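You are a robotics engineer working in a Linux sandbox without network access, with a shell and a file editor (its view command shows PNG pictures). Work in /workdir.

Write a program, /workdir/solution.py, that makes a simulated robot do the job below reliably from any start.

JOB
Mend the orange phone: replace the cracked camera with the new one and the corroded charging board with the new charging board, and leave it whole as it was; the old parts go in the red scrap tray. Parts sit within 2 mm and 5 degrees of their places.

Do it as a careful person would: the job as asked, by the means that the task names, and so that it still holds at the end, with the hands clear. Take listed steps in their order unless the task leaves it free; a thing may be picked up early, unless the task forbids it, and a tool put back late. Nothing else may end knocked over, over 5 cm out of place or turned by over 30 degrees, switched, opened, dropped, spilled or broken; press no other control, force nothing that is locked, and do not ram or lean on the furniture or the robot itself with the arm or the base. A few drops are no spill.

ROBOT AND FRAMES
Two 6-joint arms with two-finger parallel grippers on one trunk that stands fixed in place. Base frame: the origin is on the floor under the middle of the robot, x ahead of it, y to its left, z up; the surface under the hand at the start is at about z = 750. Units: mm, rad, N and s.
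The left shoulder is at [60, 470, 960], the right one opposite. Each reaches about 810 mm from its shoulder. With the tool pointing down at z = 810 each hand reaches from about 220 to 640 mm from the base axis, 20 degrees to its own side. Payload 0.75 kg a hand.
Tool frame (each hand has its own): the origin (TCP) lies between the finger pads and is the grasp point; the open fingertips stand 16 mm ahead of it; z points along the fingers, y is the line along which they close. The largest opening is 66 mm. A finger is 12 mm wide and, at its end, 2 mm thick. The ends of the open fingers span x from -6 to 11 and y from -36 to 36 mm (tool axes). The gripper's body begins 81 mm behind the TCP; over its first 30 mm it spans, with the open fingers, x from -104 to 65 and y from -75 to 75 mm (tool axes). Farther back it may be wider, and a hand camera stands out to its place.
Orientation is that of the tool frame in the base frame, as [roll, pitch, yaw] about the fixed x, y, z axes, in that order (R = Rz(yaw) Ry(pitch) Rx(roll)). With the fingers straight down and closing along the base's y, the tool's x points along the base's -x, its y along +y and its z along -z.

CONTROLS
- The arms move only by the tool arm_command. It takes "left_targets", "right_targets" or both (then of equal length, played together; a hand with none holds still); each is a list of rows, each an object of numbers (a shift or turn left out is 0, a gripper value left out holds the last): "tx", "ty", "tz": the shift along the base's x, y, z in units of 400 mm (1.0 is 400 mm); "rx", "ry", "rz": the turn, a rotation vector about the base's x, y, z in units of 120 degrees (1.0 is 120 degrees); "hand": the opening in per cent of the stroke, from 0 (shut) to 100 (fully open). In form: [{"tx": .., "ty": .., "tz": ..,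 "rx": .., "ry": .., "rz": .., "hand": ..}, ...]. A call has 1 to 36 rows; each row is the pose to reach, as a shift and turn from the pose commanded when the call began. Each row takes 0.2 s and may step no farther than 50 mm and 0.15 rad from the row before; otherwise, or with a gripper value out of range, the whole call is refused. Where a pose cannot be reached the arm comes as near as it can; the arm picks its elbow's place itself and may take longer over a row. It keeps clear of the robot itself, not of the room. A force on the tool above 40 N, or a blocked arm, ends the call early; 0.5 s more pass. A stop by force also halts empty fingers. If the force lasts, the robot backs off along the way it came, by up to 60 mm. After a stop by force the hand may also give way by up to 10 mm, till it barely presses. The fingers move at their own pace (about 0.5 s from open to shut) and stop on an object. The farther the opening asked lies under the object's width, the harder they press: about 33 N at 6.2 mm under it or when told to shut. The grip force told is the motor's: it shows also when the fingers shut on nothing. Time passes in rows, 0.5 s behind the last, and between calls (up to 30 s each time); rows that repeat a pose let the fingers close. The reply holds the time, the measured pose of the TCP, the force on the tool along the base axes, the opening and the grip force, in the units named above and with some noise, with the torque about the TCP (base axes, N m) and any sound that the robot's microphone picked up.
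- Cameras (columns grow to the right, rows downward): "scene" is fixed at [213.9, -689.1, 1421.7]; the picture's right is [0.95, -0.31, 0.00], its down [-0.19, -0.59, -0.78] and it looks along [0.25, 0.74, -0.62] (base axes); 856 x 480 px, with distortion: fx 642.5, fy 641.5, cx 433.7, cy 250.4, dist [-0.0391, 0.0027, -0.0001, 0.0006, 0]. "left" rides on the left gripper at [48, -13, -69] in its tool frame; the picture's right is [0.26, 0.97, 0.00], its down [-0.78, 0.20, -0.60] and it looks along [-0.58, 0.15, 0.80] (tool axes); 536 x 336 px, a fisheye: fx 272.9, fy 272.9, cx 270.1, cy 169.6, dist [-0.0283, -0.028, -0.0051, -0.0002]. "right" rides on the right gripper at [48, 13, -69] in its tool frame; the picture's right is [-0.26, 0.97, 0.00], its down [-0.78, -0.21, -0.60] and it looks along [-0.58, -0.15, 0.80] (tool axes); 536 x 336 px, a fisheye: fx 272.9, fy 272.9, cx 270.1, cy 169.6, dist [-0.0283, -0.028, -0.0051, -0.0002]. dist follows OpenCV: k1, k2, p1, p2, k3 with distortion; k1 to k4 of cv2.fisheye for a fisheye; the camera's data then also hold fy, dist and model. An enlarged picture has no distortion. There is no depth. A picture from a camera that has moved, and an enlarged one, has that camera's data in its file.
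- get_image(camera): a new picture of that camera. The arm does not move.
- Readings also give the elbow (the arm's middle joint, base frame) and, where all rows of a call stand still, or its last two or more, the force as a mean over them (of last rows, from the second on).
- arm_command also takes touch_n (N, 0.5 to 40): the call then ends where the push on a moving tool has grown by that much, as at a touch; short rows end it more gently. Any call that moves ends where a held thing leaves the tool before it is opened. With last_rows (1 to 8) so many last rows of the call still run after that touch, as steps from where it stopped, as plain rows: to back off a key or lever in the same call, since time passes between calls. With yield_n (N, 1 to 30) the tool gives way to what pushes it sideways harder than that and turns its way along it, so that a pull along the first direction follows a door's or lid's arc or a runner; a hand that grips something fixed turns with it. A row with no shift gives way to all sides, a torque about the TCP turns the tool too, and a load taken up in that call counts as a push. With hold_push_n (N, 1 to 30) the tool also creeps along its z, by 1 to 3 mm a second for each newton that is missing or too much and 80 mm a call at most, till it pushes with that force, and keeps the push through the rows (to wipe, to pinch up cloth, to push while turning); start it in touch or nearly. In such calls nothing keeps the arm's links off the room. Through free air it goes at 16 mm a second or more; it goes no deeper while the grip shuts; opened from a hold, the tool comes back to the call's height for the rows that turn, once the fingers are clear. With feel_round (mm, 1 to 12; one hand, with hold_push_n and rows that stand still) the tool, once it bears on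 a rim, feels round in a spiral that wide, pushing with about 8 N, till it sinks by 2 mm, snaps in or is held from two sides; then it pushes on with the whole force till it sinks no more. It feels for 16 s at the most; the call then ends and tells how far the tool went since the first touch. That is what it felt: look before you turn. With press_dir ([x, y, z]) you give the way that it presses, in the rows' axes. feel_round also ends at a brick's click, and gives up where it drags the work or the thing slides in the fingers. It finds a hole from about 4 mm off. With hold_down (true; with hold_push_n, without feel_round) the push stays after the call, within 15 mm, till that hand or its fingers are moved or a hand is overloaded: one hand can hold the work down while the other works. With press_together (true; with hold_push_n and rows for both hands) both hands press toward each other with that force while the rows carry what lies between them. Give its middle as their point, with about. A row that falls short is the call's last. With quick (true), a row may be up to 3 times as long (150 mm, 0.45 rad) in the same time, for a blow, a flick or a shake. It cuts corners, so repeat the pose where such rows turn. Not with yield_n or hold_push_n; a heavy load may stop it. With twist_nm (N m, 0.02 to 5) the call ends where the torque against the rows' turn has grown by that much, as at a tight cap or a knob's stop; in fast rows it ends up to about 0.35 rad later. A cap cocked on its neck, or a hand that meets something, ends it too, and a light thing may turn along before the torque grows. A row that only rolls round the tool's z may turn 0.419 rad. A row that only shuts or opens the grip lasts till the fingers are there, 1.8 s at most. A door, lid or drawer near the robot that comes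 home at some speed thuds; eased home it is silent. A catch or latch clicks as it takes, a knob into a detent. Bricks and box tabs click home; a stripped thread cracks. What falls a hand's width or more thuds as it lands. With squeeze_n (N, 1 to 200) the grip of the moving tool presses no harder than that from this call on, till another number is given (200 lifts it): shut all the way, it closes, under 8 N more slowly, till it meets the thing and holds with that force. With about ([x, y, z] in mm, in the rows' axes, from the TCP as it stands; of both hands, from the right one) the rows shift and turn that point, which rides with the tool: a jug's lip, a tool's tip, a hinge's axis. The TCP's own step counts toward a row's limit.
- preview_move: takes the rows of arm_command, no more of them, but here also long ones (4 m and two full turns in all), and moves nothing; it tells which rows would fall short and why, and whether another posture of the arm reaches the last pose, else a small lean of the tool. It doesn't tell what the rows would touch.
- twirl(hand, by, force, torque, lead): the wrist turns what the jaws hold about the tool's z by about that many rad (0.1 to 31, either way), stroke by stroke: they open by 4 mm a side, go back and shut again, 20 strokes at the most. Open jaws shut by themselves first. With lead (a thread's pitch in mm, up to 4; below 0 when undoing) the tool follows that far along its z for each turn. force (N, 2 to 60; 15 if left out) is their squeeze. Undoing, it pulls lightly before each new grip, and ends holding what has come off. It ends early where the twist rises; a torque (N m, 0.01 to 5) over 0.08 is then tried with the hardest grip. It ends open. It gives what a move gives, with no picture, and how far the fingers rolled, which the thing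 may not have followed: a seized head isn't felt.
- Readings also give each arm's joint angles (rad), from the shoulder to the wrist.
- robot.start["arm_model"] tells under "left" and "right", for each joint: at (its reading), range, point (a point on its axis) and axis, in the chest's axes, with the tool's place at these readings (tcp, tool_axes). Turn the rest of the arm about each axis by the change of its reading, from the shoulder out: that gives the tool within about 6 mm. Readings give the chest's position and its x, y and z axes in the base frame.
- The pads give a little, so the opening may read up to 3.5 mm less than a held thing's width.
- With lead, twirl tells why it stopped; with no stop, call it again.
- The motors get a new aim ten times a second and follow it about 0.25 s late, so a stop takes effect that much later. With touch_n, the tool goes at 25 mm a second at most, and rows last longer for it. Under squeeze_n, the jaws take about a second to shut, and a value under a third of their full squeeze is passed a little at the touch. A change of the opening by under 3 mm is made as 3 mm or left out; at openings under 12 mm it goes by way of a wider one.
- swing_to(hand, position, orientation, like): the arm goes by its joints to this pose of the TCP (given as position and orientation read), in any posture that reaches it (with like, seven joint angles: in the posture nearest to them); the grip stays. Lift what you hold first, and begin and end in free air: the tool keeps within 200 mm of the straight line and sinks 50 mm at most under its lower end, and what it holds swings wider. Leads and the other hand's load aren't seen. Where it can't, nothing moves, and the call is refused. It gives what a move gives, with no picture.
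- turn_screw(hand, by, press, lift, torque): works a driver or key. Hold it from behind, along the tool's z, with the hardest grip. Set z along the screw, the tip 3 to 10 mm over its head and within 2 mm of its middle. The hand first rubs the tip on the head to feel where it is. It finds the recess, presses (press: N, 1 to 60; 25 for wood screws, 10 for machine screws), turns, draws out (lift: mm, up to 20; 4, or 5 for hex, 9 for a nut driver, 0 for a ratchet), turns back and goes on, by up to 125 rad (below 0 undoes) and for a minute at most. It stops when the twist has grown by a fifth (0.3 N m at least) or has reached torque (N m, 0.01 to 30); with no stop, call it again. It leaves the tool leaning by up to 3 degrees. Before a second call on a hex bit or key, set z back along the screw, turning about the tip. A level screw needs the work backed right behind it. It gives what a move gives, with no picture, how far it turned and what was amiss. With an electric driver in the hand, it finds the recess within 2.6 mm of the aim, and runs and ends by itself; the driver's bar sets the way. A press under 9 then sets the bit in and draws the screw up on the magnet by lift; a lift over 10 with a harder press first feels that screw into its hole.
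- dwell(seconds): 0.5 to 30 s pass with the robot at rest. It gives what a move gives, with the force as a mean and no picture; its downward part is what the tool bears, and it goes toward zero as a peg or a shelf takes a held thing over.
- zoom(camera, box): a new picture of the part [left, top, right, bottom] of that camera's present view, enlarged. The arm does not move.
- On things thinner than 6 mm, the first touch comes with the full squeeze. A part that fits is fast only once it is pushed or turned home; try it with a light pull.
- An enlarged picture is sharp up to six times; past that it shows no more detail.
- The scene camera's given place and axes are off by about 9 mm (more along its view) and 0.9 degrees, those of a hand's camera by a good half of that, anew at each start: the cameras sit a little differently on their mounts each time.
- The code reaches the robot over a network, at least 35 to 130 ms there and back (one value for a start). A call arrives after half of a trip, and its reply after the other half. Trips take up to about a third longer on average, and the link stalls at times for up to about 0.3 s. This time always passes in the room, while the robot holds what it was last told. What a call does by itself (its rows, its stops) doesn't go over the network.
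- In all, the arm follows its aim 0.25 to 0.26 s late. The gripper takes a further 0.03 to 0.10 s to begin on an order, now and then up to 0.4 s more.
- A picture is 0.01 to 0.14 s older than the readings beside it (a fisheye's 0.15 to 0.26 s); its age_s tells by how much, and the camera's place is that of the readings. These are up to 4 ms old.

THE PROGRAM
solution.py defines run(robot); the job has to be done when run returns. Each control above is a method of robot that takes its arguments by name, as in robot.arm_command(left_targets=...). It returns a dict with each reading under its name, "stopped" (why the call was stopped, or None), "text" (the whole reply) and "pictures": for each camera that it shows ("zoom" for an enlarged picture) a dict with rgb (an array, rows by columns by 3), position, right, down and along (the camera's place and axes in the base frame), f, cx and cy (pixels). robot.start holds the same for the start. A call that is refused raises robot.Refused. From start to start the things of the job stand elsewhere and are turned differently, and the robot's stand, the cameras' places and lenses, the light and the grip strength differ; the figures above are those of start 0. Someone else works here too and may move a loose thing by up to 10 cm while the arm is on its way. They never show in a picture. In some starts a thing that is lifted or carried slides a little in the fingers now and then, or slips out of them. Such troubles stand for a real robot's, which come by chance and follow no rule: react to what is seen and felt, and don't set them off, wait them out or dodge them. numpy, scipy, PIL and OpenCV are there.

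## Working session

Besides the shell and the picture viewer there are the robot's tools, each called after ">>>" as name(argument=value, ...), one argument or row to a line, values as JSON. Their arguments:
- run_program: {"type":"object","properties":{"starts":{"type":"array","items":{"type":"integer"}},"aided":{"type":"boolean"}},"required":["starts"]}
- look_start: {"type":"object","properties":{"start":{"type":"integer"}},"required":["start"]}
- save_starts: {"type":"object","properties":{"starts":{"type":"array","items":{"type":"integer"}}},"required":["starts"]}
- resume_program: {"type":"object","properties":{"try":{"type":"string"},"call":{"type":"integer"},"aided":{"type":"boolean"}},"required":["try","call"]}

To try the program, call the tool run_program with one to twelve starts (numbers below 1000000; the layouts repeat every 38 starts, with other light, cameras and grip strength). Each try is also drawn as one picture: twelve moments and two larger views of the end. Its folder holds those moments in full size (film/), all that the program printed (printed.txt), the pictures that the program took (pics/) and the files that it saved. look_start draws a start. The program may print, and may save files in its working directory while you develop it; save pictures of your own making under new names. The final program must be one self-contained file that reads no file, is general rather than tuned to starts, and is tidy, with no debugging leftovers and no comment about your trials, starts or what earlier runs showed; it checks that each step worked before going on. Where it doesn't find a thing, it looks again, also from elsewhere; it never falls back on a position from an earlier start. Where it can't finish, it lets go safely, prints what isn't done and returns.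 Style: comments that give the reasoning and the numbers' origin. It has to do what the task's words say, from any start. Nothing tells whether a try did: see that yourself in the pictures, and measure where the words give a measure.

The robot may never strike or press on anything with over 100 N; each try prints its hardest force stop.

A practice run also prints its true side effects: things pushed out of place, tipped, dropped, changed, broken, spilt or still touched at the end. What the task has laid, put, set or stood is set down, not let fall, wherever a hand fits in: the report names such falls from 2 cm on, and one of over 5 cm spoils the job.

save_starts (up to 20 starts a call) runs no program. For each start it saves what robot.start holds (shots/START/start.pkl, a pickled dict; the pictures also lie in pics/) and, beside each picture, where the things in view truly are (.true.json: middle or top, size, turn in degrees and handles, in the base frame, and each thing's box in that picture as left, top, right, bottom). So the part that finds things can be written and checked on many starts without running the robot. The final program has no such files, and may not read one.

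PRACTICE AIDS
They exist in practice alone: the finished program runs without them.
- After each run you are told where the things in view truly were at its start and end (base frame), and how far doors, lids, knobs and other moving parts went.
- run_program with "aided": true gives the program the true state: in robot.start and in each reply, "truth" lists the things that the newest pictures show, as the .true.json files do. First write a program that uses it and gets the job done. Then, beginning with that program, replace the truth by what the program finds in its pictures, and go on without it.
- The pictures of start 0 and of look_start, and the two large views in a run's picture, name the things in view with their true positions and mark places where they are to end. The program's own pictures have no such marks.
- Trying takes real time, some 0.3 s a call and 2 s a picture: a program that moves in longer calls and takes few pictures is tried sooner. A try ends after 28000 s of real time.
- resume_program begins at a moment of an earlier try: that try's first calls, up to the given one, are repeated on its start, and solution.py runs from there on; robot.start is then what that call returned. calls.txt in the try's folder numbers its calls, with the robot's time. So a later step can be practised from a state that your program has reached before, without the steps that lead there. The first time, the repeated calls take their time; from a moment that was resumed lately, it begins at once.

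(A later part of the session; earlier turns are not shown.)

View /workdir/runs/035_start23/film.png

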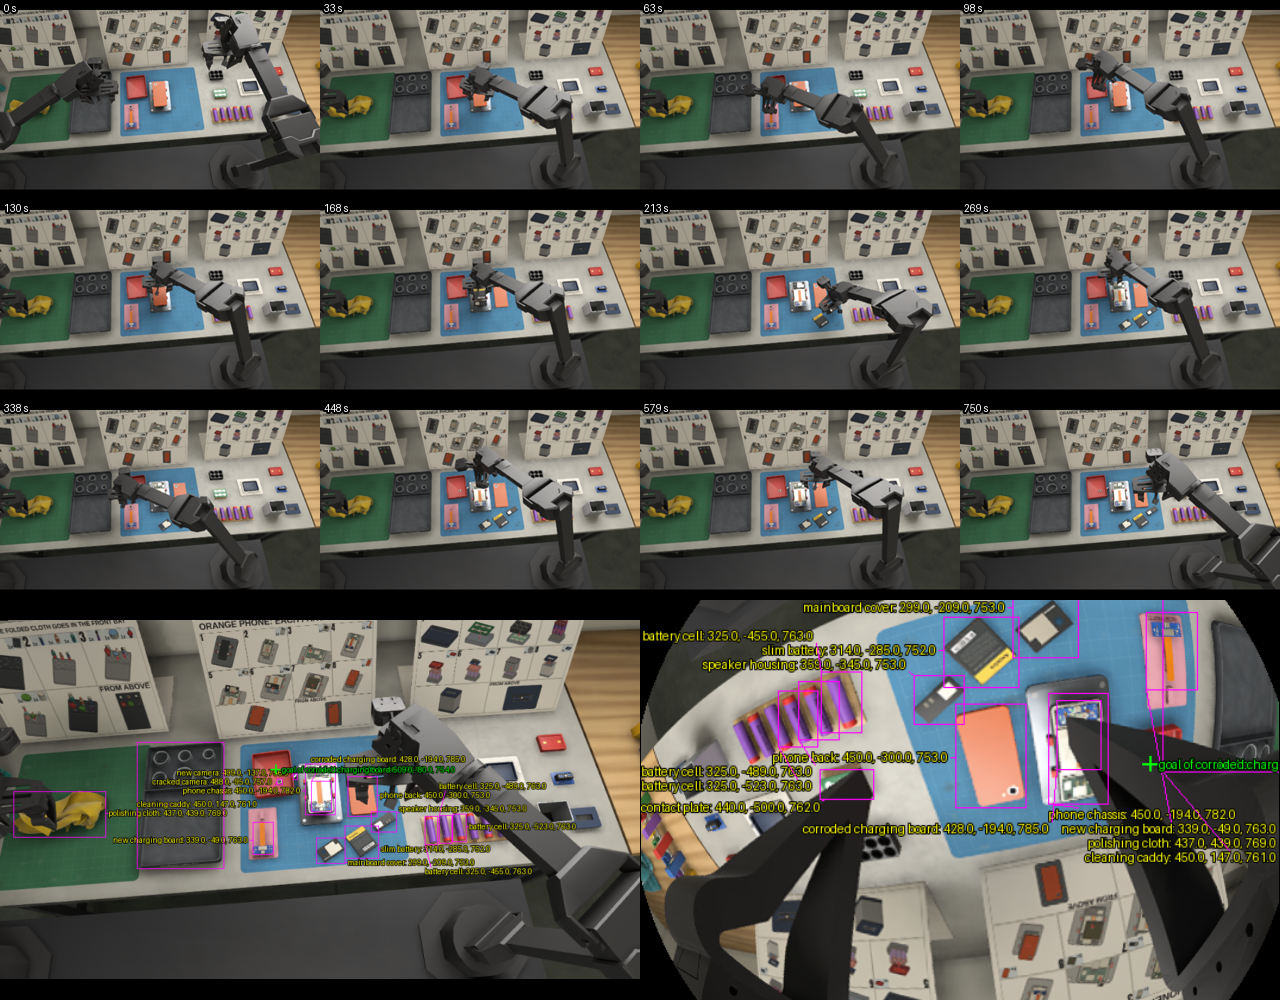

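View /workdir/runs/035_start26/film.png

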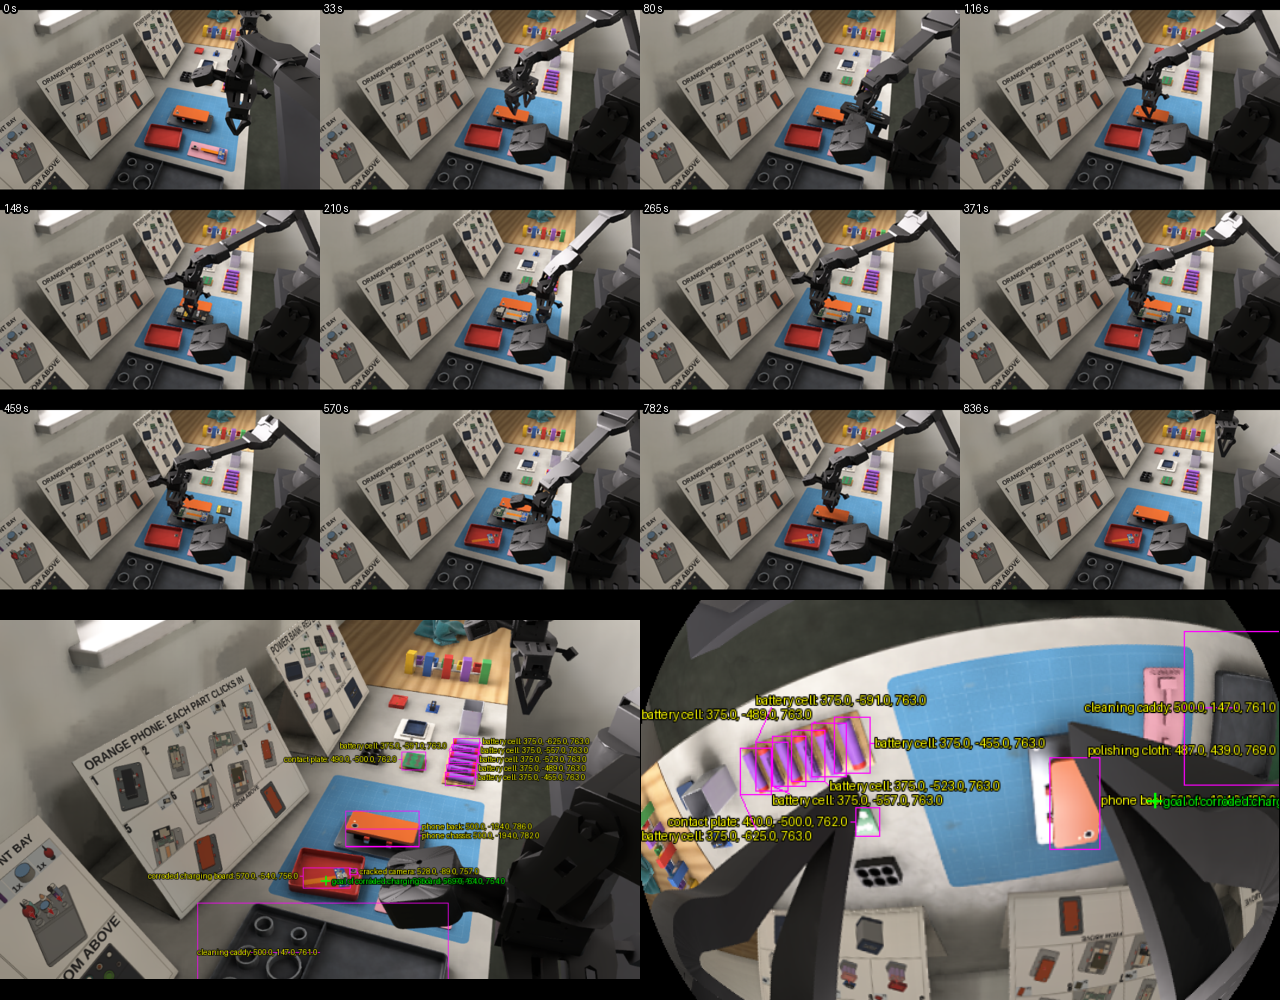

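View /workdir/runs/035_start29/film.png

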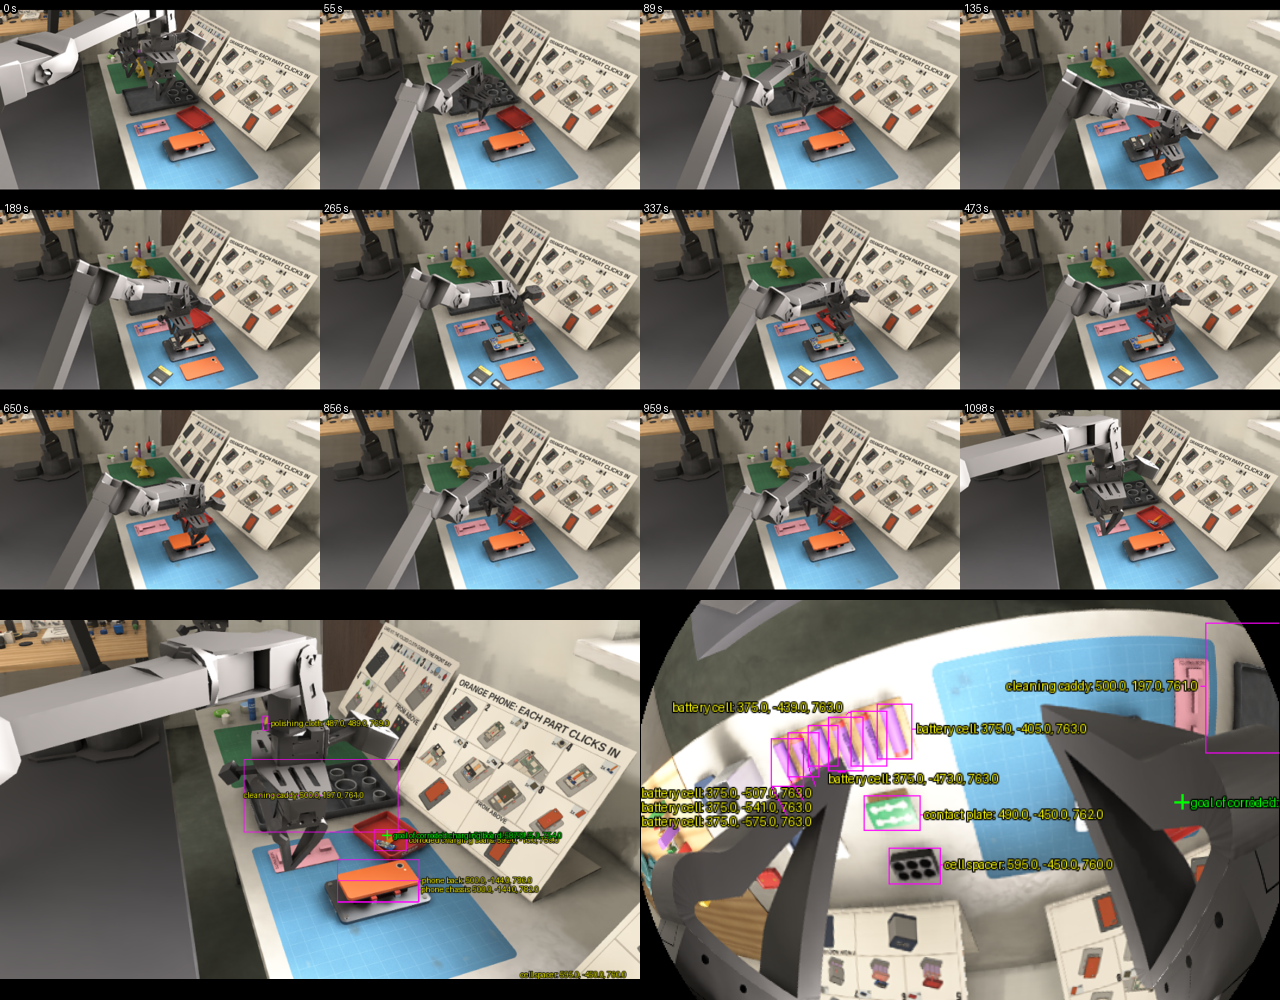

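```bash
cd /workdir; ls runs/035_start23 runs/035_start23/film; ls runs/035_start23/pics | tail -30; cat runs/035_start23/printed.txt; tail -5 runs/035_start23/calls.txt
```

```text
runs/035_start23:
calls.txt
film
film.png
pics
printed.txt
solution.py

runs/035_start23/film:
00_0s.png
01_33s.png
02_63s.png
03_98s.png
04_130s.png
05_168s.png
06_213s.png
07_269s.png
08_338s.png
09_448s.png
10_579s.png
11_750s.png
361_zoom.json
361_zoom.png
364_zoom.json
364_zoom.png
365_zoom.json
365_zoom.png
367_zoom.json
367_zoom.png
368_zoom.json
368_zoom.png
371_zoom.json
371_zoom.png
372_zoom.json
372_zoom.png
376_zoom.json
376_zoom.png
377_zoom.json
377_zoom.png
380_zoom.json
380_zoom.png
381_zoom.json
381_zoom.png
384_zoom.json
384_zoom.png
385_zoom.json
385_zoom.png
388_zoom.json
388_zoom.png
389_zoom.json
389_zoom.png
Trying again: stopped in row 9 (right hand): the held thing left the tool; the commanded pose is now the measured one
Trying again: stopped in row 17 (right hand): the held thing left the tool; the commanded pose is now the measured one
Stopped: the new camera is nowhere to be seen. Not done: new camera in the phone; corroded charging board in the scrap tray; new charging board in the phone; mainboard cover in the phone; speaker housing in the phone; battery in the phone; phone back in the phone.
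344 744.0 s arm_command
345 744.0 s zoom
346 744.1 s zoom
347 748.7 s arm_command
348 750.2 s swing_to
```

```bash
cd /workdir; sed -n 1,200p dev/off.py | head -80; ls runs/035_start29/pics | tail -6; ls runs/035_start26/pics | tail -6; awk '$2>600' runs/035_start29/calls.txt | awk '{print $1,$2,$4}' | tr '\n' ';' | cut -c1-3000
```

```text
import sys,pickle; sys.path.insert(0,'/workdir/dev')
from lib import *
np.set_printoptions(precision=2,suppress=True,linewidth=200)
class Run:
    def __init__(s,name,first=0):
        s.L=pickle.load(open(f'/workdir/runs/{name}/log.pkl','rb')); s.views={}; s.replies={}; s.parts=[]; n=first
        for e in s.L:
            if e[0]=='part': s.parts.append(e[1:]); continue
            if e[0] in('fit','follow','settle','start'): continue
            if e[0]=='view':
                if e[1] in s.views: v=s.views[e[1]]; v.pose=e[2]; v.known=True; v.extra=e[3:]; v.fingers=(finger_shape(e[4]),e[3])
                continue
            n+=1; s.replies[n]=e
            for c,p in (e[2].get('pictures') or {}).items():
                v=View(dict(p,rgb=cv2.imdecode(np.frombuffer(p['rgb'],np.uint8),1))); v.call=n; v.known=False; v.truth=e[2].get('truth'); s.views[n]=v
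def bgr(v): return np.ascontiguousarray(v.rgb[:,:,::-1])
def rect(v,x0,x1,y0,y1,z,k,ticks=5,gain=1):
    X,Y=np.meshgrid(np.arange(x0,x1,1/k),np.arange(y1,y0,-1/k)); uv=v.pixels(carry(inv(v.pose),np.stack([X,Y,np.full_like(X,z)],-1))).astype(np.float32)
    im=cv2.remap(bgr(v),uv[...,0],uv[...,1],cv2.INTER_CUBIC)
    if gain!=1: im=(255*(im/255)**(1/gain)).astype(np.uint8)
    if ticks:
        for x in np.arange(np.ceil(x0/ticks)*ticks,x1,ticks):
            u=int(round((x-x0)*k)); cv2.line(im,(u,0),(u,6),(0,255,255)); cv2.putText(im,'%g'%x,(u-8,16),0,.36,(0,255,255))
            for y in np.arange(np.ceil(y0/ticks)*ticks,y1,ticks): cv2.circle(im,(u,int(round((y1-y)*k))),1,(255,0,255),-1)
        for y in np.arange(np.ceil(y0/ticks)*ticks,y1,ticks):
            w=int(round((y1-y)*k)); cv2.line(im,(0,w),(6,w),(0,255,255)); cv2.putText(im,'%g'%y,(8,w+3),0,.36,(0,255,255))
    cv2.putText(im,'#%s z=%g'%(v.call,z),(30,im.shape[0]-6),0,.45,(0,255,0))
    return im
def sheet(ims,cols,out='/workdir/pics/t.png',scale=1):
    h=max(i.shape[0] for i in ims); w=max(i.shape[1] for i in ims)
    ims=[cv2.copyMakeBorder(i,0,h-i.shape[0],0,w-i.shape[1],0) for i in ims]
    while len(ims)%cols: ims.append(np.zeros_like(ims[0]))
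    im=np.vstack([np.hstack(ims[i:i+cols]) for i in range(0,len(ims),cols)])
    if scale!=1: im=cv2.resize(im,None,fx=scale,fy=scale,interpolation=cv2.INTER_AREA if scale<1 else cv2.INTER_CUBIC)
    cv2.imwrite(out,im)
def lab(v,gain=1):
    im=bgr(v)
    if gain!=1: im=(255*(im/255)**(1/gain)).astype(np.uint8)
    cv2.putText(im,'#%s'%v.call,(4,14),0,.5,(0,255,0)); return im

I4=np.eye(4); LAST={}
import lib
lib.SHAPES
def _note(kind,*a):
    if kind=='fit': LAST['fit']=a
lib.note=_note
def drawfit(k=1,gain=1.2,crop=None):
    S,X,hit,left,bl=LAST['fit']; out=[]; n=0; pix=np.vstack([v.pixels(carry(A@X,e.points)) for v,A,e in S])
    for v,_,e in S:
        im=lab(v,gain); im=cv2.resize(im,None,fx=k,fy=k,interpolation=cv2.INTER_CUBIC)
        for p,h in zip(pix[n:n+len(e)],hit[n:n+len(e)]):
            q=((p+.5)*k-.5).round().astype(int)
            if 0<=q[0]<im.shape[1] and 0<=q[1]<im.shape[0]: im[q[1],q[0]]=(0,255,0) if h else (255,0,255)
        if crop:
            c=np.clip((pix[n:n+len(e)].mean(0)*k).astype(int)-crop//2,0,im.shape[0]-crop); im=im[c[1]:c[1]+crop,c[0]:c[0]+crop]
        n+=len(e); out.append(im)
    return out
def hidden(v): return [carry(inv(v.pose)@v.fingers[1],b) for b in v.fingers[0].blocks]
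import io
def ck(path):
    class U(pickle.Unpickler):
        def persistent_load(s,p): return None if p=='robot' else lib.SHAPES[p[6:]] if p.startswith('shape') else getattr(lib,p[6:])
    return U(open(path,'rb')).load()[0]
SH={'phone back':BACK,'battery':BATTERY,'speaker housing':SPEAKER,'mainboard cover':COVER,'cracked camera':CAMERA,'new camera':CAMERA,'corroded charging board':BOARD,'new charging board':BOARD,'scrap tray':TRAY}
def refit(R,call,sigma=None,nv=2,kind=None):
    c,k,name,place,share,scene=[p for p in R.parts if p[0]==call and (kind is None or p[1]==kind)][0]
    V=[R.views[n] for n in sorted(R.views) if n<=call][-nv:]
    q,s=measure(V,[(lib.SHAPES[n],p) for n,p in scene],SH[name],place,spread(.02,.02) if sigma is None else sigma)
    return q,s,V
658_zoom.json
658_zoom.png
660_zoom.json
660_zoom.png
661_zoom.json
661_zoom.png
592_zoom.json
592_zoom.png
595_zoom.json
595_zoom.png
596_zoom.json
596_zoom.png
394 601.2 arm_command;395 601.3 zoom;396 601.4 zoom;397 603.7 arm_command;398 605.2 arm_command;399 606.8 arm_command;400 608.4 arm_command;401 610.0 arm_command;402 611.5 arm_command;403 613.1 arm_command;404 615.1 arm_command;405 616.6 arm_command;406 618.2 arm_command;407 619.8 arm_command;408 621.4 arm_command;409 623.1 arm_command;410 623.2 zoom;411 623.3 zoom;412 625.6 arm_command;413 627.7 arm_command;414 629.2 arm_command;415 630.4 arm_command;416 630.5 zoom;417 630.5 zoom;418 634.5 arm_command;419 636.4 arm_command;420 636.5 zoom;421 636.5 zoom;422 641.4 arm_command;423 643.0 arm_command;424 643.0 zoom;425 643.1 zoom;426 646.8 arm_command;427 646.9 zoom;428 647.0 zoom;429 650.2 arm_command;430 651.8 arm_command;431 653.5 arm_command;432 655.0 arm_command;433 656.6 arm_command;434 658.2 arm_command;435 659.7 arm_command;436 661.7 arm_command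;437 663.1 arm_command;438 664.6 arm_command;439 665.7 arm_command;440 665.8 zoom;441 665.9 zoom;442 668.1 arm_command;443 670.7 arm_command;444 672.7 arm_command;445 674.3 arm_command;446 674.4 zoom;447 676.8 arm_command;448 678.4 arm_command;449 679.9 arm_command;450 681.5 arm_command;451 683.9 arm_command;452 685.3 arm_command;453 686.6 arm_command;454 689.4 arm_command;455 690.6 arm_command;456 690.6 zoom;457 690.7 zoom;458 694.9 arm_command;459 695.0 zoom;460 695.0 zoom;461 699.9 arm_command;462 700.0 zoom;463 700.0 zoom;464 707.4 arm_command;465 709.0 arm_command;466 709.1 zoom;467 709.1 zoom;468 714.8 arm_command;469 716.4 arm_command;470 716.5 zoom;471 716.5 zoom;472 724.6 arm_command;473 724.6 zoom;474 724.7 zoom;475 746.5 arm_command;476 748.1 arm_command;477 748.1 zoom;478 748.2 zoom;479 752.9 arm_command;480 754.5 arm_command;481 754.5 zoom;482 754.6 zoom;483 763.4 arm_command;484 765.0 arm_command;485 765.0 zoom;486 765.1 zoom;487 770.5 arm_command;488 772.0 arm_command;489 772.1 zoom;490 772.2 zoom;491 781.2 arm_command;492 781.2 zoom;493 781.3 zoom;494 802.1 arm_command;495 803.7 arm_command;496 803.8 zoom;497 803.8 zoom;498 808.8 arm_command;499 810.6 arm_command;500 810.7 zoom;501 810.7 zoom;502 820.1 arm_command;503 820.2 zoom;504 820.3 zoom;505 826.3 arm_command;506 826.4 zoom;507 826.5 zoom;508 833.8 arm_command;509 833.9 zoom;510 834.0 zoom;511 855.6 arm_command;512 857.1 arm_command;513 857.2 zoom;514 857.2 zoom;515 862.2 arm_command;516 863.8 arm_command;517 863.8 zoom;518 863.9 zoom;519 872.0 arm_command;520 873.6 arm_command;521 873.7 zoom;522 873.7 zoom;523 878.5 arm_command;524 880.1 arm_command;525 880.1 zoom;526 880.2 zoom;527 887.3 arm_command;528 887.3 zoom;529 887.4 zoom;530 906.5 arm_command;531 908.0 arm_command;532 908.1 zoom;533 908.1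 zoom;534 912.9 arm_command;535 914.4 arm_command;536 914.5 zoom;537 914.5 zoom;538 922.2 arm_command;539 923.8 arm_command;540 923.8 zoom;541 923.9 zoom;542 928.9 arm_command;543 930.5 arm_command;544 930.5 zoom;545 930.6 zoom;546 939.2 arm_command;547 939.2 zoom;548 939.3 zoom;549 959.5 arm_command;550 961.0 arm_command;551 961.1 zoom;
```

```bash
cd /workdir; sed -n 480,900p solution.py
```

```text
def resting(shape, yaw, spots, relief, fallen):
    """How the thing could lie with its middle over each of these spots, as (axes, middles).

    It lies level, or, if it may have fallen, leans so that its middle is as low as can be.
    """
    sole = (shape.sole - shape.foot)[::1 + len(shape.sole) // 16] * 0.9
    sole = np.vstack([sole, sole[::2] / 2])
    level = rot((0, 0, yaw))
    under = relief(spots[:, None] + sole @ level.T)
    yield level, spots + under.max(1)[:, None] * (0, 0, 1)
    spots = spots[np.ptp(under, axis=1) > 2]
    if fallen and len(spots):
        turns = [level @ rot(tilt * rot((0, 0, k * np.pi / 4))[0]) for tilt in (0.22, 0.45, 0.7) for k in range(8)]
        heights = np.array([-relief.gap(spots[:, None] + sole @ axes.T) for axes in turns])
        for axes, height in zip(turns, heights):
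            yield axes, (spots + height[:, None] * (0, 0, 1))[height < heights.min(0) + 2]


def likely_places(view, shape, middle, radius, relief, raised, fallen):
    """Where within the radius the thing might lie, the likeliest first, as (score, pose).

    Every place and turn is tried on a lattice, resting on the relief. A pair of probes scores
    if the inner one is nearer to the patch's colour than the outer one: that holds in any light.
    """
    reach = np.clip(shape.radius / 13, 1.3, 5)
    pairs, colours = probes(shape, reach)
    palette, kinds = np.unique(colours, axis=0, return_inverse=True)
    unlike = tone(view.without([view.fingers])) - tone(palette)[:, None, None]
    unlike = norm(unlike - 0.6 * unlike.mean(3, keepdims=True), axis=3)  # brightness counts less than hue
    to_camera = inv(view.pose)

    def scores(turned, feet):
        turned, feet = turned @ to_camera[:3, :3].T, carry(to_camera, feet)
        points = turned.astype(np.float32) + feet.astype(np.float32)[:, None, None]
        found = unlike[(kinds.ravel(), *view.cells(points))]
        return np.nan_to_num(np.clip((found[:, 1] - found[:, 0]) / 0.2, -1, 1), nan=0.2).mean(1)

    spots = lattice(middle * (1, 1, 0), radius + reach, 1.4 * reach)
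    spots = spots[norm((spots - middle)[:, :2], axis=1) < radius + reach]
    spots = spots[view.inside(view.pixels(carry(to_camera, spots)), -60)]
    tries = []
    for yaw in np.linspace(0, 2 * np.pi, int(4.5 * shape.radius / reach), endpoint=False):
        for axes, feet in resting(shape, yaw, spots, relief, fallen):
            feet[:, 2] = np.maximum(feet[:, 2], raised)
            score = scores(pairs @ axes.T, feet)
            tries += [(score[k], feet[k], axes) for k in np.argsort(-score)[:4]]
    chance, places = np.random.default_rng(0), []
    tries.sort(key=lambda t: -t[0])
    for _ in range(12):
        if not tries:
            break
        score, foot, axes = tries[0]
        tries = [t for t in tries if norm(t[1] - foot) > 4 * reach or shape.radius > 15 and norm(t[2] - axes) > 0.5]
        for size in (1, 1, 0.6, 0.6, 0.3):  # the middle of the best among nearby poses
            swing = reach / shape.radius
            nudges = size * chance.normal(size=(200, 6)) * ((reach,) * 2 + (1,) + (2 * swing * fallen,) * 2 + (swing,))
            turns = Rotation.from_rotvec(nudges[:, 3:]).as_matrix() @ axes
            near = scores(np.einsum("kij,abj->kabi", turns, pairs), foot + nudges[:, :3])
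            best = np.argsort(-near)[:10]
            score, foot, axes = near[best].mean(), foot + nudges[best, :3].mean(0), rot(nudges[best, 3:].mean(0)) @ axes
        places.append((score, pose(foot, axes) @ pose(-shape.foot)))
    return sorted(places, key=lambda p: -p[0])


def measure(views, scene, shape, place, sigma, about=None):
    """Fit a thing, expected within sigma (its own axes) of a place: its pose and share of edges."""
    about = pose(shape.foot) if about is None else about
    for search in (True, False):
        frame, edges = place @ about, shape.edges.moved(place)
        shown = [seen_edges(view, scene + [view.fingers, (shape, place)], edges) for view in views]
        sightings = [(view, inv(view.pose) @ frame, seen.moved(inv(frame))) for view, seen in zip(views, shown)]
        found, share = fit_edges(sightings, sigma, search)
        place = frame @ found @ inv(about)
    return place, share * min(1, sum(map(len, shown)) / 30)  # a few points fit anywhere


# ---------------------------------------------------------------- what the things look like

GRID = 25.0  # the mat's squares
STROKE = 66.0
TIP = 16.0  # the fingertips' place along the tool's z
TIPS = np.array([3.1, 0, TIP])  # their middle; they are 10 mm wide
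MAT, ORANGE, DARK, GREY = (90, 160, 205), (255, 130, 55), (35, 35, 38), (95, 95, 95)
RED, WHITE, STEEL, GREEN = (215, 55, 45), (235, 230, 225), (190, 180, 165), (45, 85, 60)
BLUE, COPPER, YELLOW = (35, 75, 170), (215, 125, 35), (235, 200, 70)


def finger_edges(opening):
    """The fingers' outline as the hand camera sees it: tip, far side and back, by triangulation."""
    edges = []
    for side in (-1, 1):
        def point(x, y, z):
            return x, side * (opening / 2 + y), z
        lines = [(point(8.16, 0, TIP), point(-1.94, 0, TIP)),
                 (point(-1.94, 0, TIP), point(-14.73, 3.55, -20)),
                 (point(12.69, 15.1, -10), point(8.16, 1.28, TIP))]
        edges += [Edges.line(*line[::-side], (-1, -1, -1), pitch) for line, pitch in zip(lines, (0.4, 1.0, 1.0))]
    return Edges.join(edges)


def finger_shape(opening):
    """What the fingers hide, with a little to spare."""
    blocks = []
    for side in (-1, 1):
        low, high = ring(-2.6, 8.9, -0.6, 2.2, TIP + 0.6), ring(-29.5, 23, 6.5, 45, -58)
        blocks.append([(rim + [0, opening / 2, 0]) * [1, side, 1] for rim in (low, high)] + [None])
    return Shape("fingers", *blocks)


def hand_points(opening):
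    """Points on the fingers' edges, the hand camera and the gripper's body, to keep clear of things."""
    rises = np.array([0, 2, 4, 7, 10, 14, 18, 23, 28, 34, 42])[:, None, None]
    section = np.array([(0, 0), (0.5, 0), (1, 0), (0, 1), (0.25, 1), (0.5, 1), (0.75, 1), (1, 1)])
    across, outward = section.T[:, None, :, None]
    x = -2 + 10.2 * across + rises * (0.53 * across - 0.36)
    y = (opening / 2 + 0.1 * rises + outward * (2 + 0.42 * rises)) * np.array([-1, 1])
    fingers = np.stack(np.broadcast_arrays(x, y, TIP - rises), -1).reshape(-1, 3)
    return np.vstack([fingers, ring(26, 70, -35, 35, -66, 20), ring(-104, 65, -75, 75, -81)])


def grid_edges(middle, half):
    """The mat's lines in a square round a place."""
    lines = []
    for k in (0, 1):
        for place in np.arange(GRID * np.ceil((middle[k] - half) / GRID), middle[k] + half, GRID):
            ends = np.array([[place, middle[1 - k] - half, 0], [place, middle[1 - k] + half, 0]])
            lines.append(Edges.line(*(ends[:, [1, 0, 2]] if k else ends), [np.nan] * 3, 4.0))
    return Edges.join(lines)


def mirrored(*blocks, axis=1):
    """These blocks and their mirror images."""
    flip = np.where(np.arange(3) == axis, -1, 1)
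    return blocks + tuple((low * flip, high * flip, colour) for low, high, colour in blocks)


def label(x, y, z, colour):
    """A flat patch of colour."""
    return block(x, y, (z - 0.1, z), colour)


# The phone's parts as they sit in it, measured by triangulation from many hand-camera pictures:
# the origin lies on the mat under the phone's middle, and x points to the camera's end.
HOLDER = Shape(
    "holder",
    block((-85, 85), (-51, 51), (0, 8), GREY, 6),  # its plate
    block((-67, 67), (-32, 32), (31.6, 32.3), DARK, 8),  # the phone's screen, face down
    *mirrored(*mirrored(block((17, 27), (32.4, 38.2), (31.6, 32), RED),  # four jaws and four screws
                        block((17, 27), (32, 39), (8, 29), None),
                        disc(78, 44, 5, (8, 9), None)), axis=0),
    blunt=1, pitch=1.5)
CHASSIS = Shape(
    "chassis",
    block((-65, 65), (-30, 30), (32.6, 32.7), STEEL, 6),
    *mirrored(block((-62.1, -61.1), (8, 24), (32.7, 33.5), DARK),  # the ribs between the seats
              block((-41.4, -39.8), (8, 24), (32.7, 33.4), DARK),
              block((-60.9, -41.8), (24.3, 27), (32.7, 33.4), DARK),
              block((-37.7, -36.2), (8, 27), (32.7, 33.4), DARK),
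              block((26.2, 27.7), (8, 27), (32.7, 33.4), DARK),
              block((-30, 20), (27.3, 31), (32.7, 33.2), DARK)),
    *mirrored(block((64.4, 66), (-20, 20), (32.7, 33.2), DARK), axis=0),
    block((30, 44.8), (-27, 27), (32.7, 33.5), GREEN),  # the mainboard, round the camera's seat
    block((57.3, 62), (-27, 27), (32.7, 33.5), GREEN),
    block((40, 60), (-27, 10.7), (32.7, 33.5), GREEN),
    block((40, 60), (23.3, 27), (32.7, 33.5), GREEN),
    block((44, 59), (-14, 4), (33.5, 34.8), STEEL),  # its shields and its socket
    block((34, 46), (-25, -16), (33.5, 34.6), STEEL),
    block((31, 35), (-6, 6), (33.5, 34.2), DARK),
    pitch=1.5)
CAMERA = Shape(
    "camera",
    block((45.1, 56.9), (11.1, 22.9), (32.7, 36.6), STEEL),
    disc(51, 17, 4.5, (36.6, 37.5), DARK),
    pitch=0.5)
BOARD = Shape(
    "board",
    block((-60.7, -41.7), (-24, 24), (32.8, 33.5), BLUE),
    block((-52.5, -43.5), (-10, 10), (33.5, 36.4), STEEL),  # its can, its port and its flat cable
    block((-62, -54.2), (-4, 4), (33.5, 36.1), STEEL),
    label((-41.7, 18.3), (-6, 6), 32.95, COPPER))
COVER = Shape(
    "cover",
    block((28, 64), (-29, 29), (33.1, 37.8), DARK, 1),
    label((32, 60), (-17, 8), 38, STEEL),
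    label((32, 49), (-25, -10), 38, STEEL))
BATTERY = Shape(
    "battery",
    block((-36, 26), (-27, 27), (33.5, 37.6), DARK, 1.5),
    label((11.7, 25.1), (-25, 25), 38.1, YELLOW),
    label((-29.1, -21.6), (-21.6, 10), 38.1, WHITE))
SPEAKER = Shape(
    "speaker",
    block((-63.6, -37.7), (-29, 29), (33.1, 37.8), DARK, 1),
    label((-58.5, -44.5), (6.1, 24.2), 38, STEEL),
    label((-59.5, -53.5), (-7.8, -3.8), 38, STEEL),
    label((-59.5, -53.5), (-15.8, -11.8), 38, STEEL))
BACK = Shape(
    "back",
    block((-67, 67), (-32, 32), (33.1, 39), ORANGE, 8),
    disc(51, 17, 7, (39.4, 39.55), WHITE),  # the camera's ring, its glass and the flash
    disc(51, 17, 5, (39.55, 39.6), None),
    disc(55, 4, 2, (39.4, 39.5), WHITE))
# The tray's edges are rounded, so its outline lies a little inside its 100 x 124 x 20 mm.
TRAY = Shape(
    "tray",
    block((-46, 46), (-58, 58), (0, 4), RED),
    *mirrored(block((-43, 43), (57.5, 61.3), (1.8, 19.2), RED)),
    *mirrored(block((45.5, 49.3), (-55, 55), (1.8, 19.2), RED),
              *mirrored(block((42, 50), (54, 62), (0, 20), None)), axis=0),
    pitch=2.0)


# ---------------------------------------------------------------- arm

JOINTS = [0, 1, 3, 4, 5, 6]  # of the seven readings; the third is no joint
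STIFFNESS = np.array([45, 280, 240, 11, 39, 12]) * 1e3  # N mm / rad, from presses on the mat
# A joint moves only while its aim lies outside this band (rad) round it, measured by small steps.
BAND = np.array([5.2, 3.3, 6.7, 1.9, 1.9, 5.9]) * 1e-3
# The arm's weight shifts and widens the bands, by so much for each mm that the tool stands out from the joint.
SAG = np.array([0, 43.5, 32, 40, 20, 0]) * 1e-6
DRAG = np.array([0, 19.7, 0, 0, 0, 0]) * 1e-6
IDLE = np.array([1, 1, 1.5, 3, 1, 5]) * 1e-3  # rad, each worth about half a millimetre
SCATTER = spread(0.5, 0.13)  # by this much the same move ends elsewhere each time
ROW = spread(45, 7.5)  # the longest step that is asked of one row
ELBOW_LEAST = 0.5  # rad; the elbow is straight at 0.2, and near that it answers poorly
WRIST = 200.0  # from the TCP back to the wrist
FULL_REACH = 600.0  # from shoulder to wrist, with the elbow bent that little
REACH = FULL_REACH - 10  # what is planned with, since corrections need some room
TABLE = 750.0


class Arm:
    """One arm: its kinematics, what its pictures have taught about them, and exact moves.

    Poses are in the station's frame. The readings are some degrees off, which is modelled by
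    offsets of the joints, the base and the hand; what is left at the last look is added as it is.
    """

    def __init__(self, robot, side, sounds):
        self.robot, self.side, self.sounds = robot, side, sounds
        model, chest = robot.start["arm_model"][side], np.array(robot.start["chest position"])
        self.zero = np.array(model["at"])[JOINTS]
        self.points = np.array(model["point"])[JOINTS] + chest
        self.axes = unit(np.array(model["axis"])[JOINTS])
        self.home = pose(model["tcp"] + chest, Rotation.from_matrix(np.transpose(model["tool_axes"])).as_matrix())
        self.read(robot.start)
        self.aim = self.q.copy()
        self.bias = np.zeros(6)  # what SAG misses, learned on the way
        self.base = flat(0, 0, -TABLE)  # the base frame in the station's frame
        self.errors = np.zeros(18)
        self.rest = np.zeros(6)
        self.looks = []
        camera = View(robot.start["pictures"][side]).pose
        self.mount = inv(self.reading) @ camera

    # -- kinematics

    def forward(self, q):
        """The tool's pose in the base frame by the readings q, and its Jacobian."""
        motion, points, axes = np.eye(4), [], []
        for point, axis, angle in zip(self.points, self.axes, q - self.zero):
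            points.append(carry(motion, point))
            axes.append(motion[:3, :3] @ axis)
            turn = rot(axis * angle)
            motion = motion @ pose(point - turn @ point, turn)
        tool = motion @ self.home
        return tool, np.vstack([np.cross(axes, tool[:3, 3] - np.array(points)).T, np.transpose(axes)])

    def modelled(self, q, errors):
        """The same in the station's frame, with these errors of the joints, the base and the hand (six each)."""
        tool, jacobian = self.forward(q + errors[:6])
        base = small(errors[6:12]) @ self.base
        return base @ tool @ small(errors[12:]), np.kron(np.eye(2), base[:3, :3]) @ jacobian

    def truly(self, q):
        """The same by all that the pictures have taught."""
        tool, jacobian = self.modelled(q, self.errors)
        return shifted(tool, self.rest), jacobian

    @property
    def tool(self):
        return self.truly(self.q)[0]

    def solve(self, goal, q=None, model=None):
        """The readings at which the tool is at goal; None if the arm does not reach it."""
        q = np.array(self.q if q is None else q)
        if model is None:
            model, q[2] = self.truly, max(q[2], ELBOW_LEAST)
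        scale = np.array([1, 1, 1, 200, 200, 200])
        for _ in range(40):
            tool, jacobian = model(q)
            miss, jacobian = gap(goal, tool) * scale, jacobian * scale[:, None]
            if norm(miss) < 0.01:
                return q
            step = np.linalg.solve(jacobian.T @ jacobian + np.eye(6), jacobian.T @ miss)
            q += step * min(1, 0.2 / abs(step).max())
        return None

    @property
    def shoulder(self):
        return carry(small(self.errors[6:12]) @ self.base, self.points[1]) + self.rest[:3]

    def reach(self, tools):
        """From the shoulder to the wrist, for each of these poses."""
        return tools[..., :3, :] @ inv(small(self.errors[12:])) @ (0, 0, -WRIST, 1) - self.shoulder

    def strain(self, tools):
        """How awkward each of these poses is for the arm; infinite where it is out of bounds."""
        reach = self.reach(tools)
        stretch, heading, lean = norm(reach, axis=-1), heading_of(tools), np.arccos(np.clip(-tools[..., 2, 2], -1, 1))
        skew = heading - np.arctan2(reach[..., 1], reach[..., 0]) / 2
        strain = (np.maximum(stretch - 565, 0) / 20) ** 2 + (lean / (14 * DEG)) ** 2 + (skew / (70 * DEG)) ** 2
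        within = (stretch > 300) & (stretch < REACH) & (abs(heading) < 102 * DEG) & (lean < 48 * DEG)
        return np.where(within, strain, np.inf)

    def learn(self, tool):
        """Take in that the tool is now seen to be at this pose."""
        fresh = all(abs(q - self.q).max() > 0.06 for q, _ in self.looks)
        if fresh:
            self.looks = self.looks[-24:] + [(self.q.copy(), tool)]
            expected = np.r_[np.array([2, 1, 1, 5, 3, 5]) * DEG, spread((15, 15, 5), (0.3, 0.3, 2)), spread(3, 1)]

            def misses(scaled):
                return np.concatenate([gap(seen, self.modelled(q, scaled * expected)[0]) / spread(0.5, 0.15)
                                       for q, seen in self.looks] + [scaled])
            self.errors = least_squares(misses, self.errors / expected, max_nfev=4).x * expected
        self.rest = gap(tool, self.modelled(self.q, self.errors)[0])

    # -- calls

    def read(self, reply):
        side = self.side
        axes = Rotation.from_euler("xyz", reply[side + "_orientation"]).as_matrix()
        self.reading = pose(reply[side + "_position"], axes)
        # The pose is told ten times as finely as the angles, so they are worked back from it.
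        rough = np.array(reply[side + "_joint angles"])[JOINTS]
        q = self.solve(self.reading, rough, self.forward)
        self.q = rough if q is None else q
        self.opening = reply[side + "_opening"]
        self.listen(reply)

    def listen(self, reply):
        for line in reply["text"].splitlines():
            if line.startswith("heard: "):
                self.sounds += line[len("heard: "):].split(", ")

    def call(self, control, **arguments):
        try:
            reply = control(**arguments)
        except self.robot.Refused as refusal:
            raise Mishap(f"the {self.side} arm refused a move: {refusal}") from None
        self.read(reply)
        return reply

    def swing(self, goal):
        """Go to a pose of the base frame by the joints, after which the aim is known exactly."""
        angles = Rotation.from_matrix(goal[:3, :3]).as_euler("xyz")
        self.call(self.robot.swing_to, hand=self.side, position=goal[:3, 3].tolist(), orientation=angles.tolist())
        aim = self.solve(goal, self.q, self.forward)
        self.aim = self.q.copy() if aim is None else aim

    def reset(self):
        """Learn the aim anew where the arm stands; a stop leaves it in doubt."""
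        self.swing(self.forward(self.q + self.lead(0))[0])

    def send(self, aims, opening=None):
        """Play a row for each of these aims (joint angles), and more where they lie far apart."""
        steps = []
        for start, end in zip([self.aim] + aims, aims):
            change = gap(self.forward(end)[0], self.forward(start)[0]) / ROW
            count = 1 + int(max(norm(change[:3]), norm(change[3:])))
            steps += [start + (end - start) * k / count for k in range(1, count + 1)]
        for first in range(0, len(steps), 36):
            start, rows = self.forward(self.aim)[0], []
            for aim in steps[first:first + 36]:
                change = gap(self.forward(aim)[0], start) / spread(400, 120)
                rows.append(dict(zip(("tx", "ty", "tz", "rx", "ry", "rz"), change.tolist())))
                if opening is not None:
                    rows[-1]["hand"] = float(np.clip(100 * opening / STROKE, 0, 100))
            reply = self.call(self.robot.arm_command, **{self.side + "_targets": rows})
            self.aim = aim
            if reply["stopped"] or "out of reach" in reply["text"]:
                self.aim = self.q + np.clip(0, self.lead(-1), self.lead(1))
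                raise Mishap(reply["stopped"] or "a row fell short")

    def fingers(self, opening):
        """Open or shut the fingers with the arm at ease, so that the jolt does not move it."""
        self.send([self.q + self.lead(0)] * 3, opening)

    # -- exact moves

    def lead(self, way, q=None):
        """How far the aims must lie from the joints for these to move this way (-1, 0 or 1 each)."""
        levers = self.forward(self.q if q is None else q)[1][2]
        return SAG * levers + self.bias + way * (BAND + DRAG * abs(levers))

    def follow(self, path, opening=None, free=True, least=IDLE):
        """Go along these readings, with each joint's aim leading it by its friction band.

        A joint that has less than the least to go is left where it sticks, or keeps its lead.
        """
        last = ([self.q] + path)[-2]
        easing = [path[-1] + share * (last - path[-1]) for share in (0.35, 0.12, 0)]  # or the joints overshoot
        path = np.array([self.q, *path[:-1], *easing])
        way, turned, aims = np.zeros(6), path[0], []
        for k in range(1, len(path)):
            ahead = path[k:] - path[k - 1]
            beyond = abs(ahead) > least
            onward = np.where(beyond.any(0), np.sign(ahead[beyond.argmax(0), range(6)]), way)
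            way, turned = onward, np.where(onward == way, turned, path[k - 1])
            if not aims:
                aims.append(path[0] + self.lead(way))  # take up the slack first, so that the path is straight
            aims.append(path[k] + self.lead(way, path[k]))
        self.send(aims + [aims[-1]], opening)
        if free:  # from the joints that have surely moved; slowly, since one move is mostly scatter
            self.bias += 0.06 * (path[-1] - self.q) * (abs(path[-1] - turned) > 0.006)

    def path(self, goals, pace):
        """The readings along straight lines through these poses, bent inward where the arm is too short."""
```

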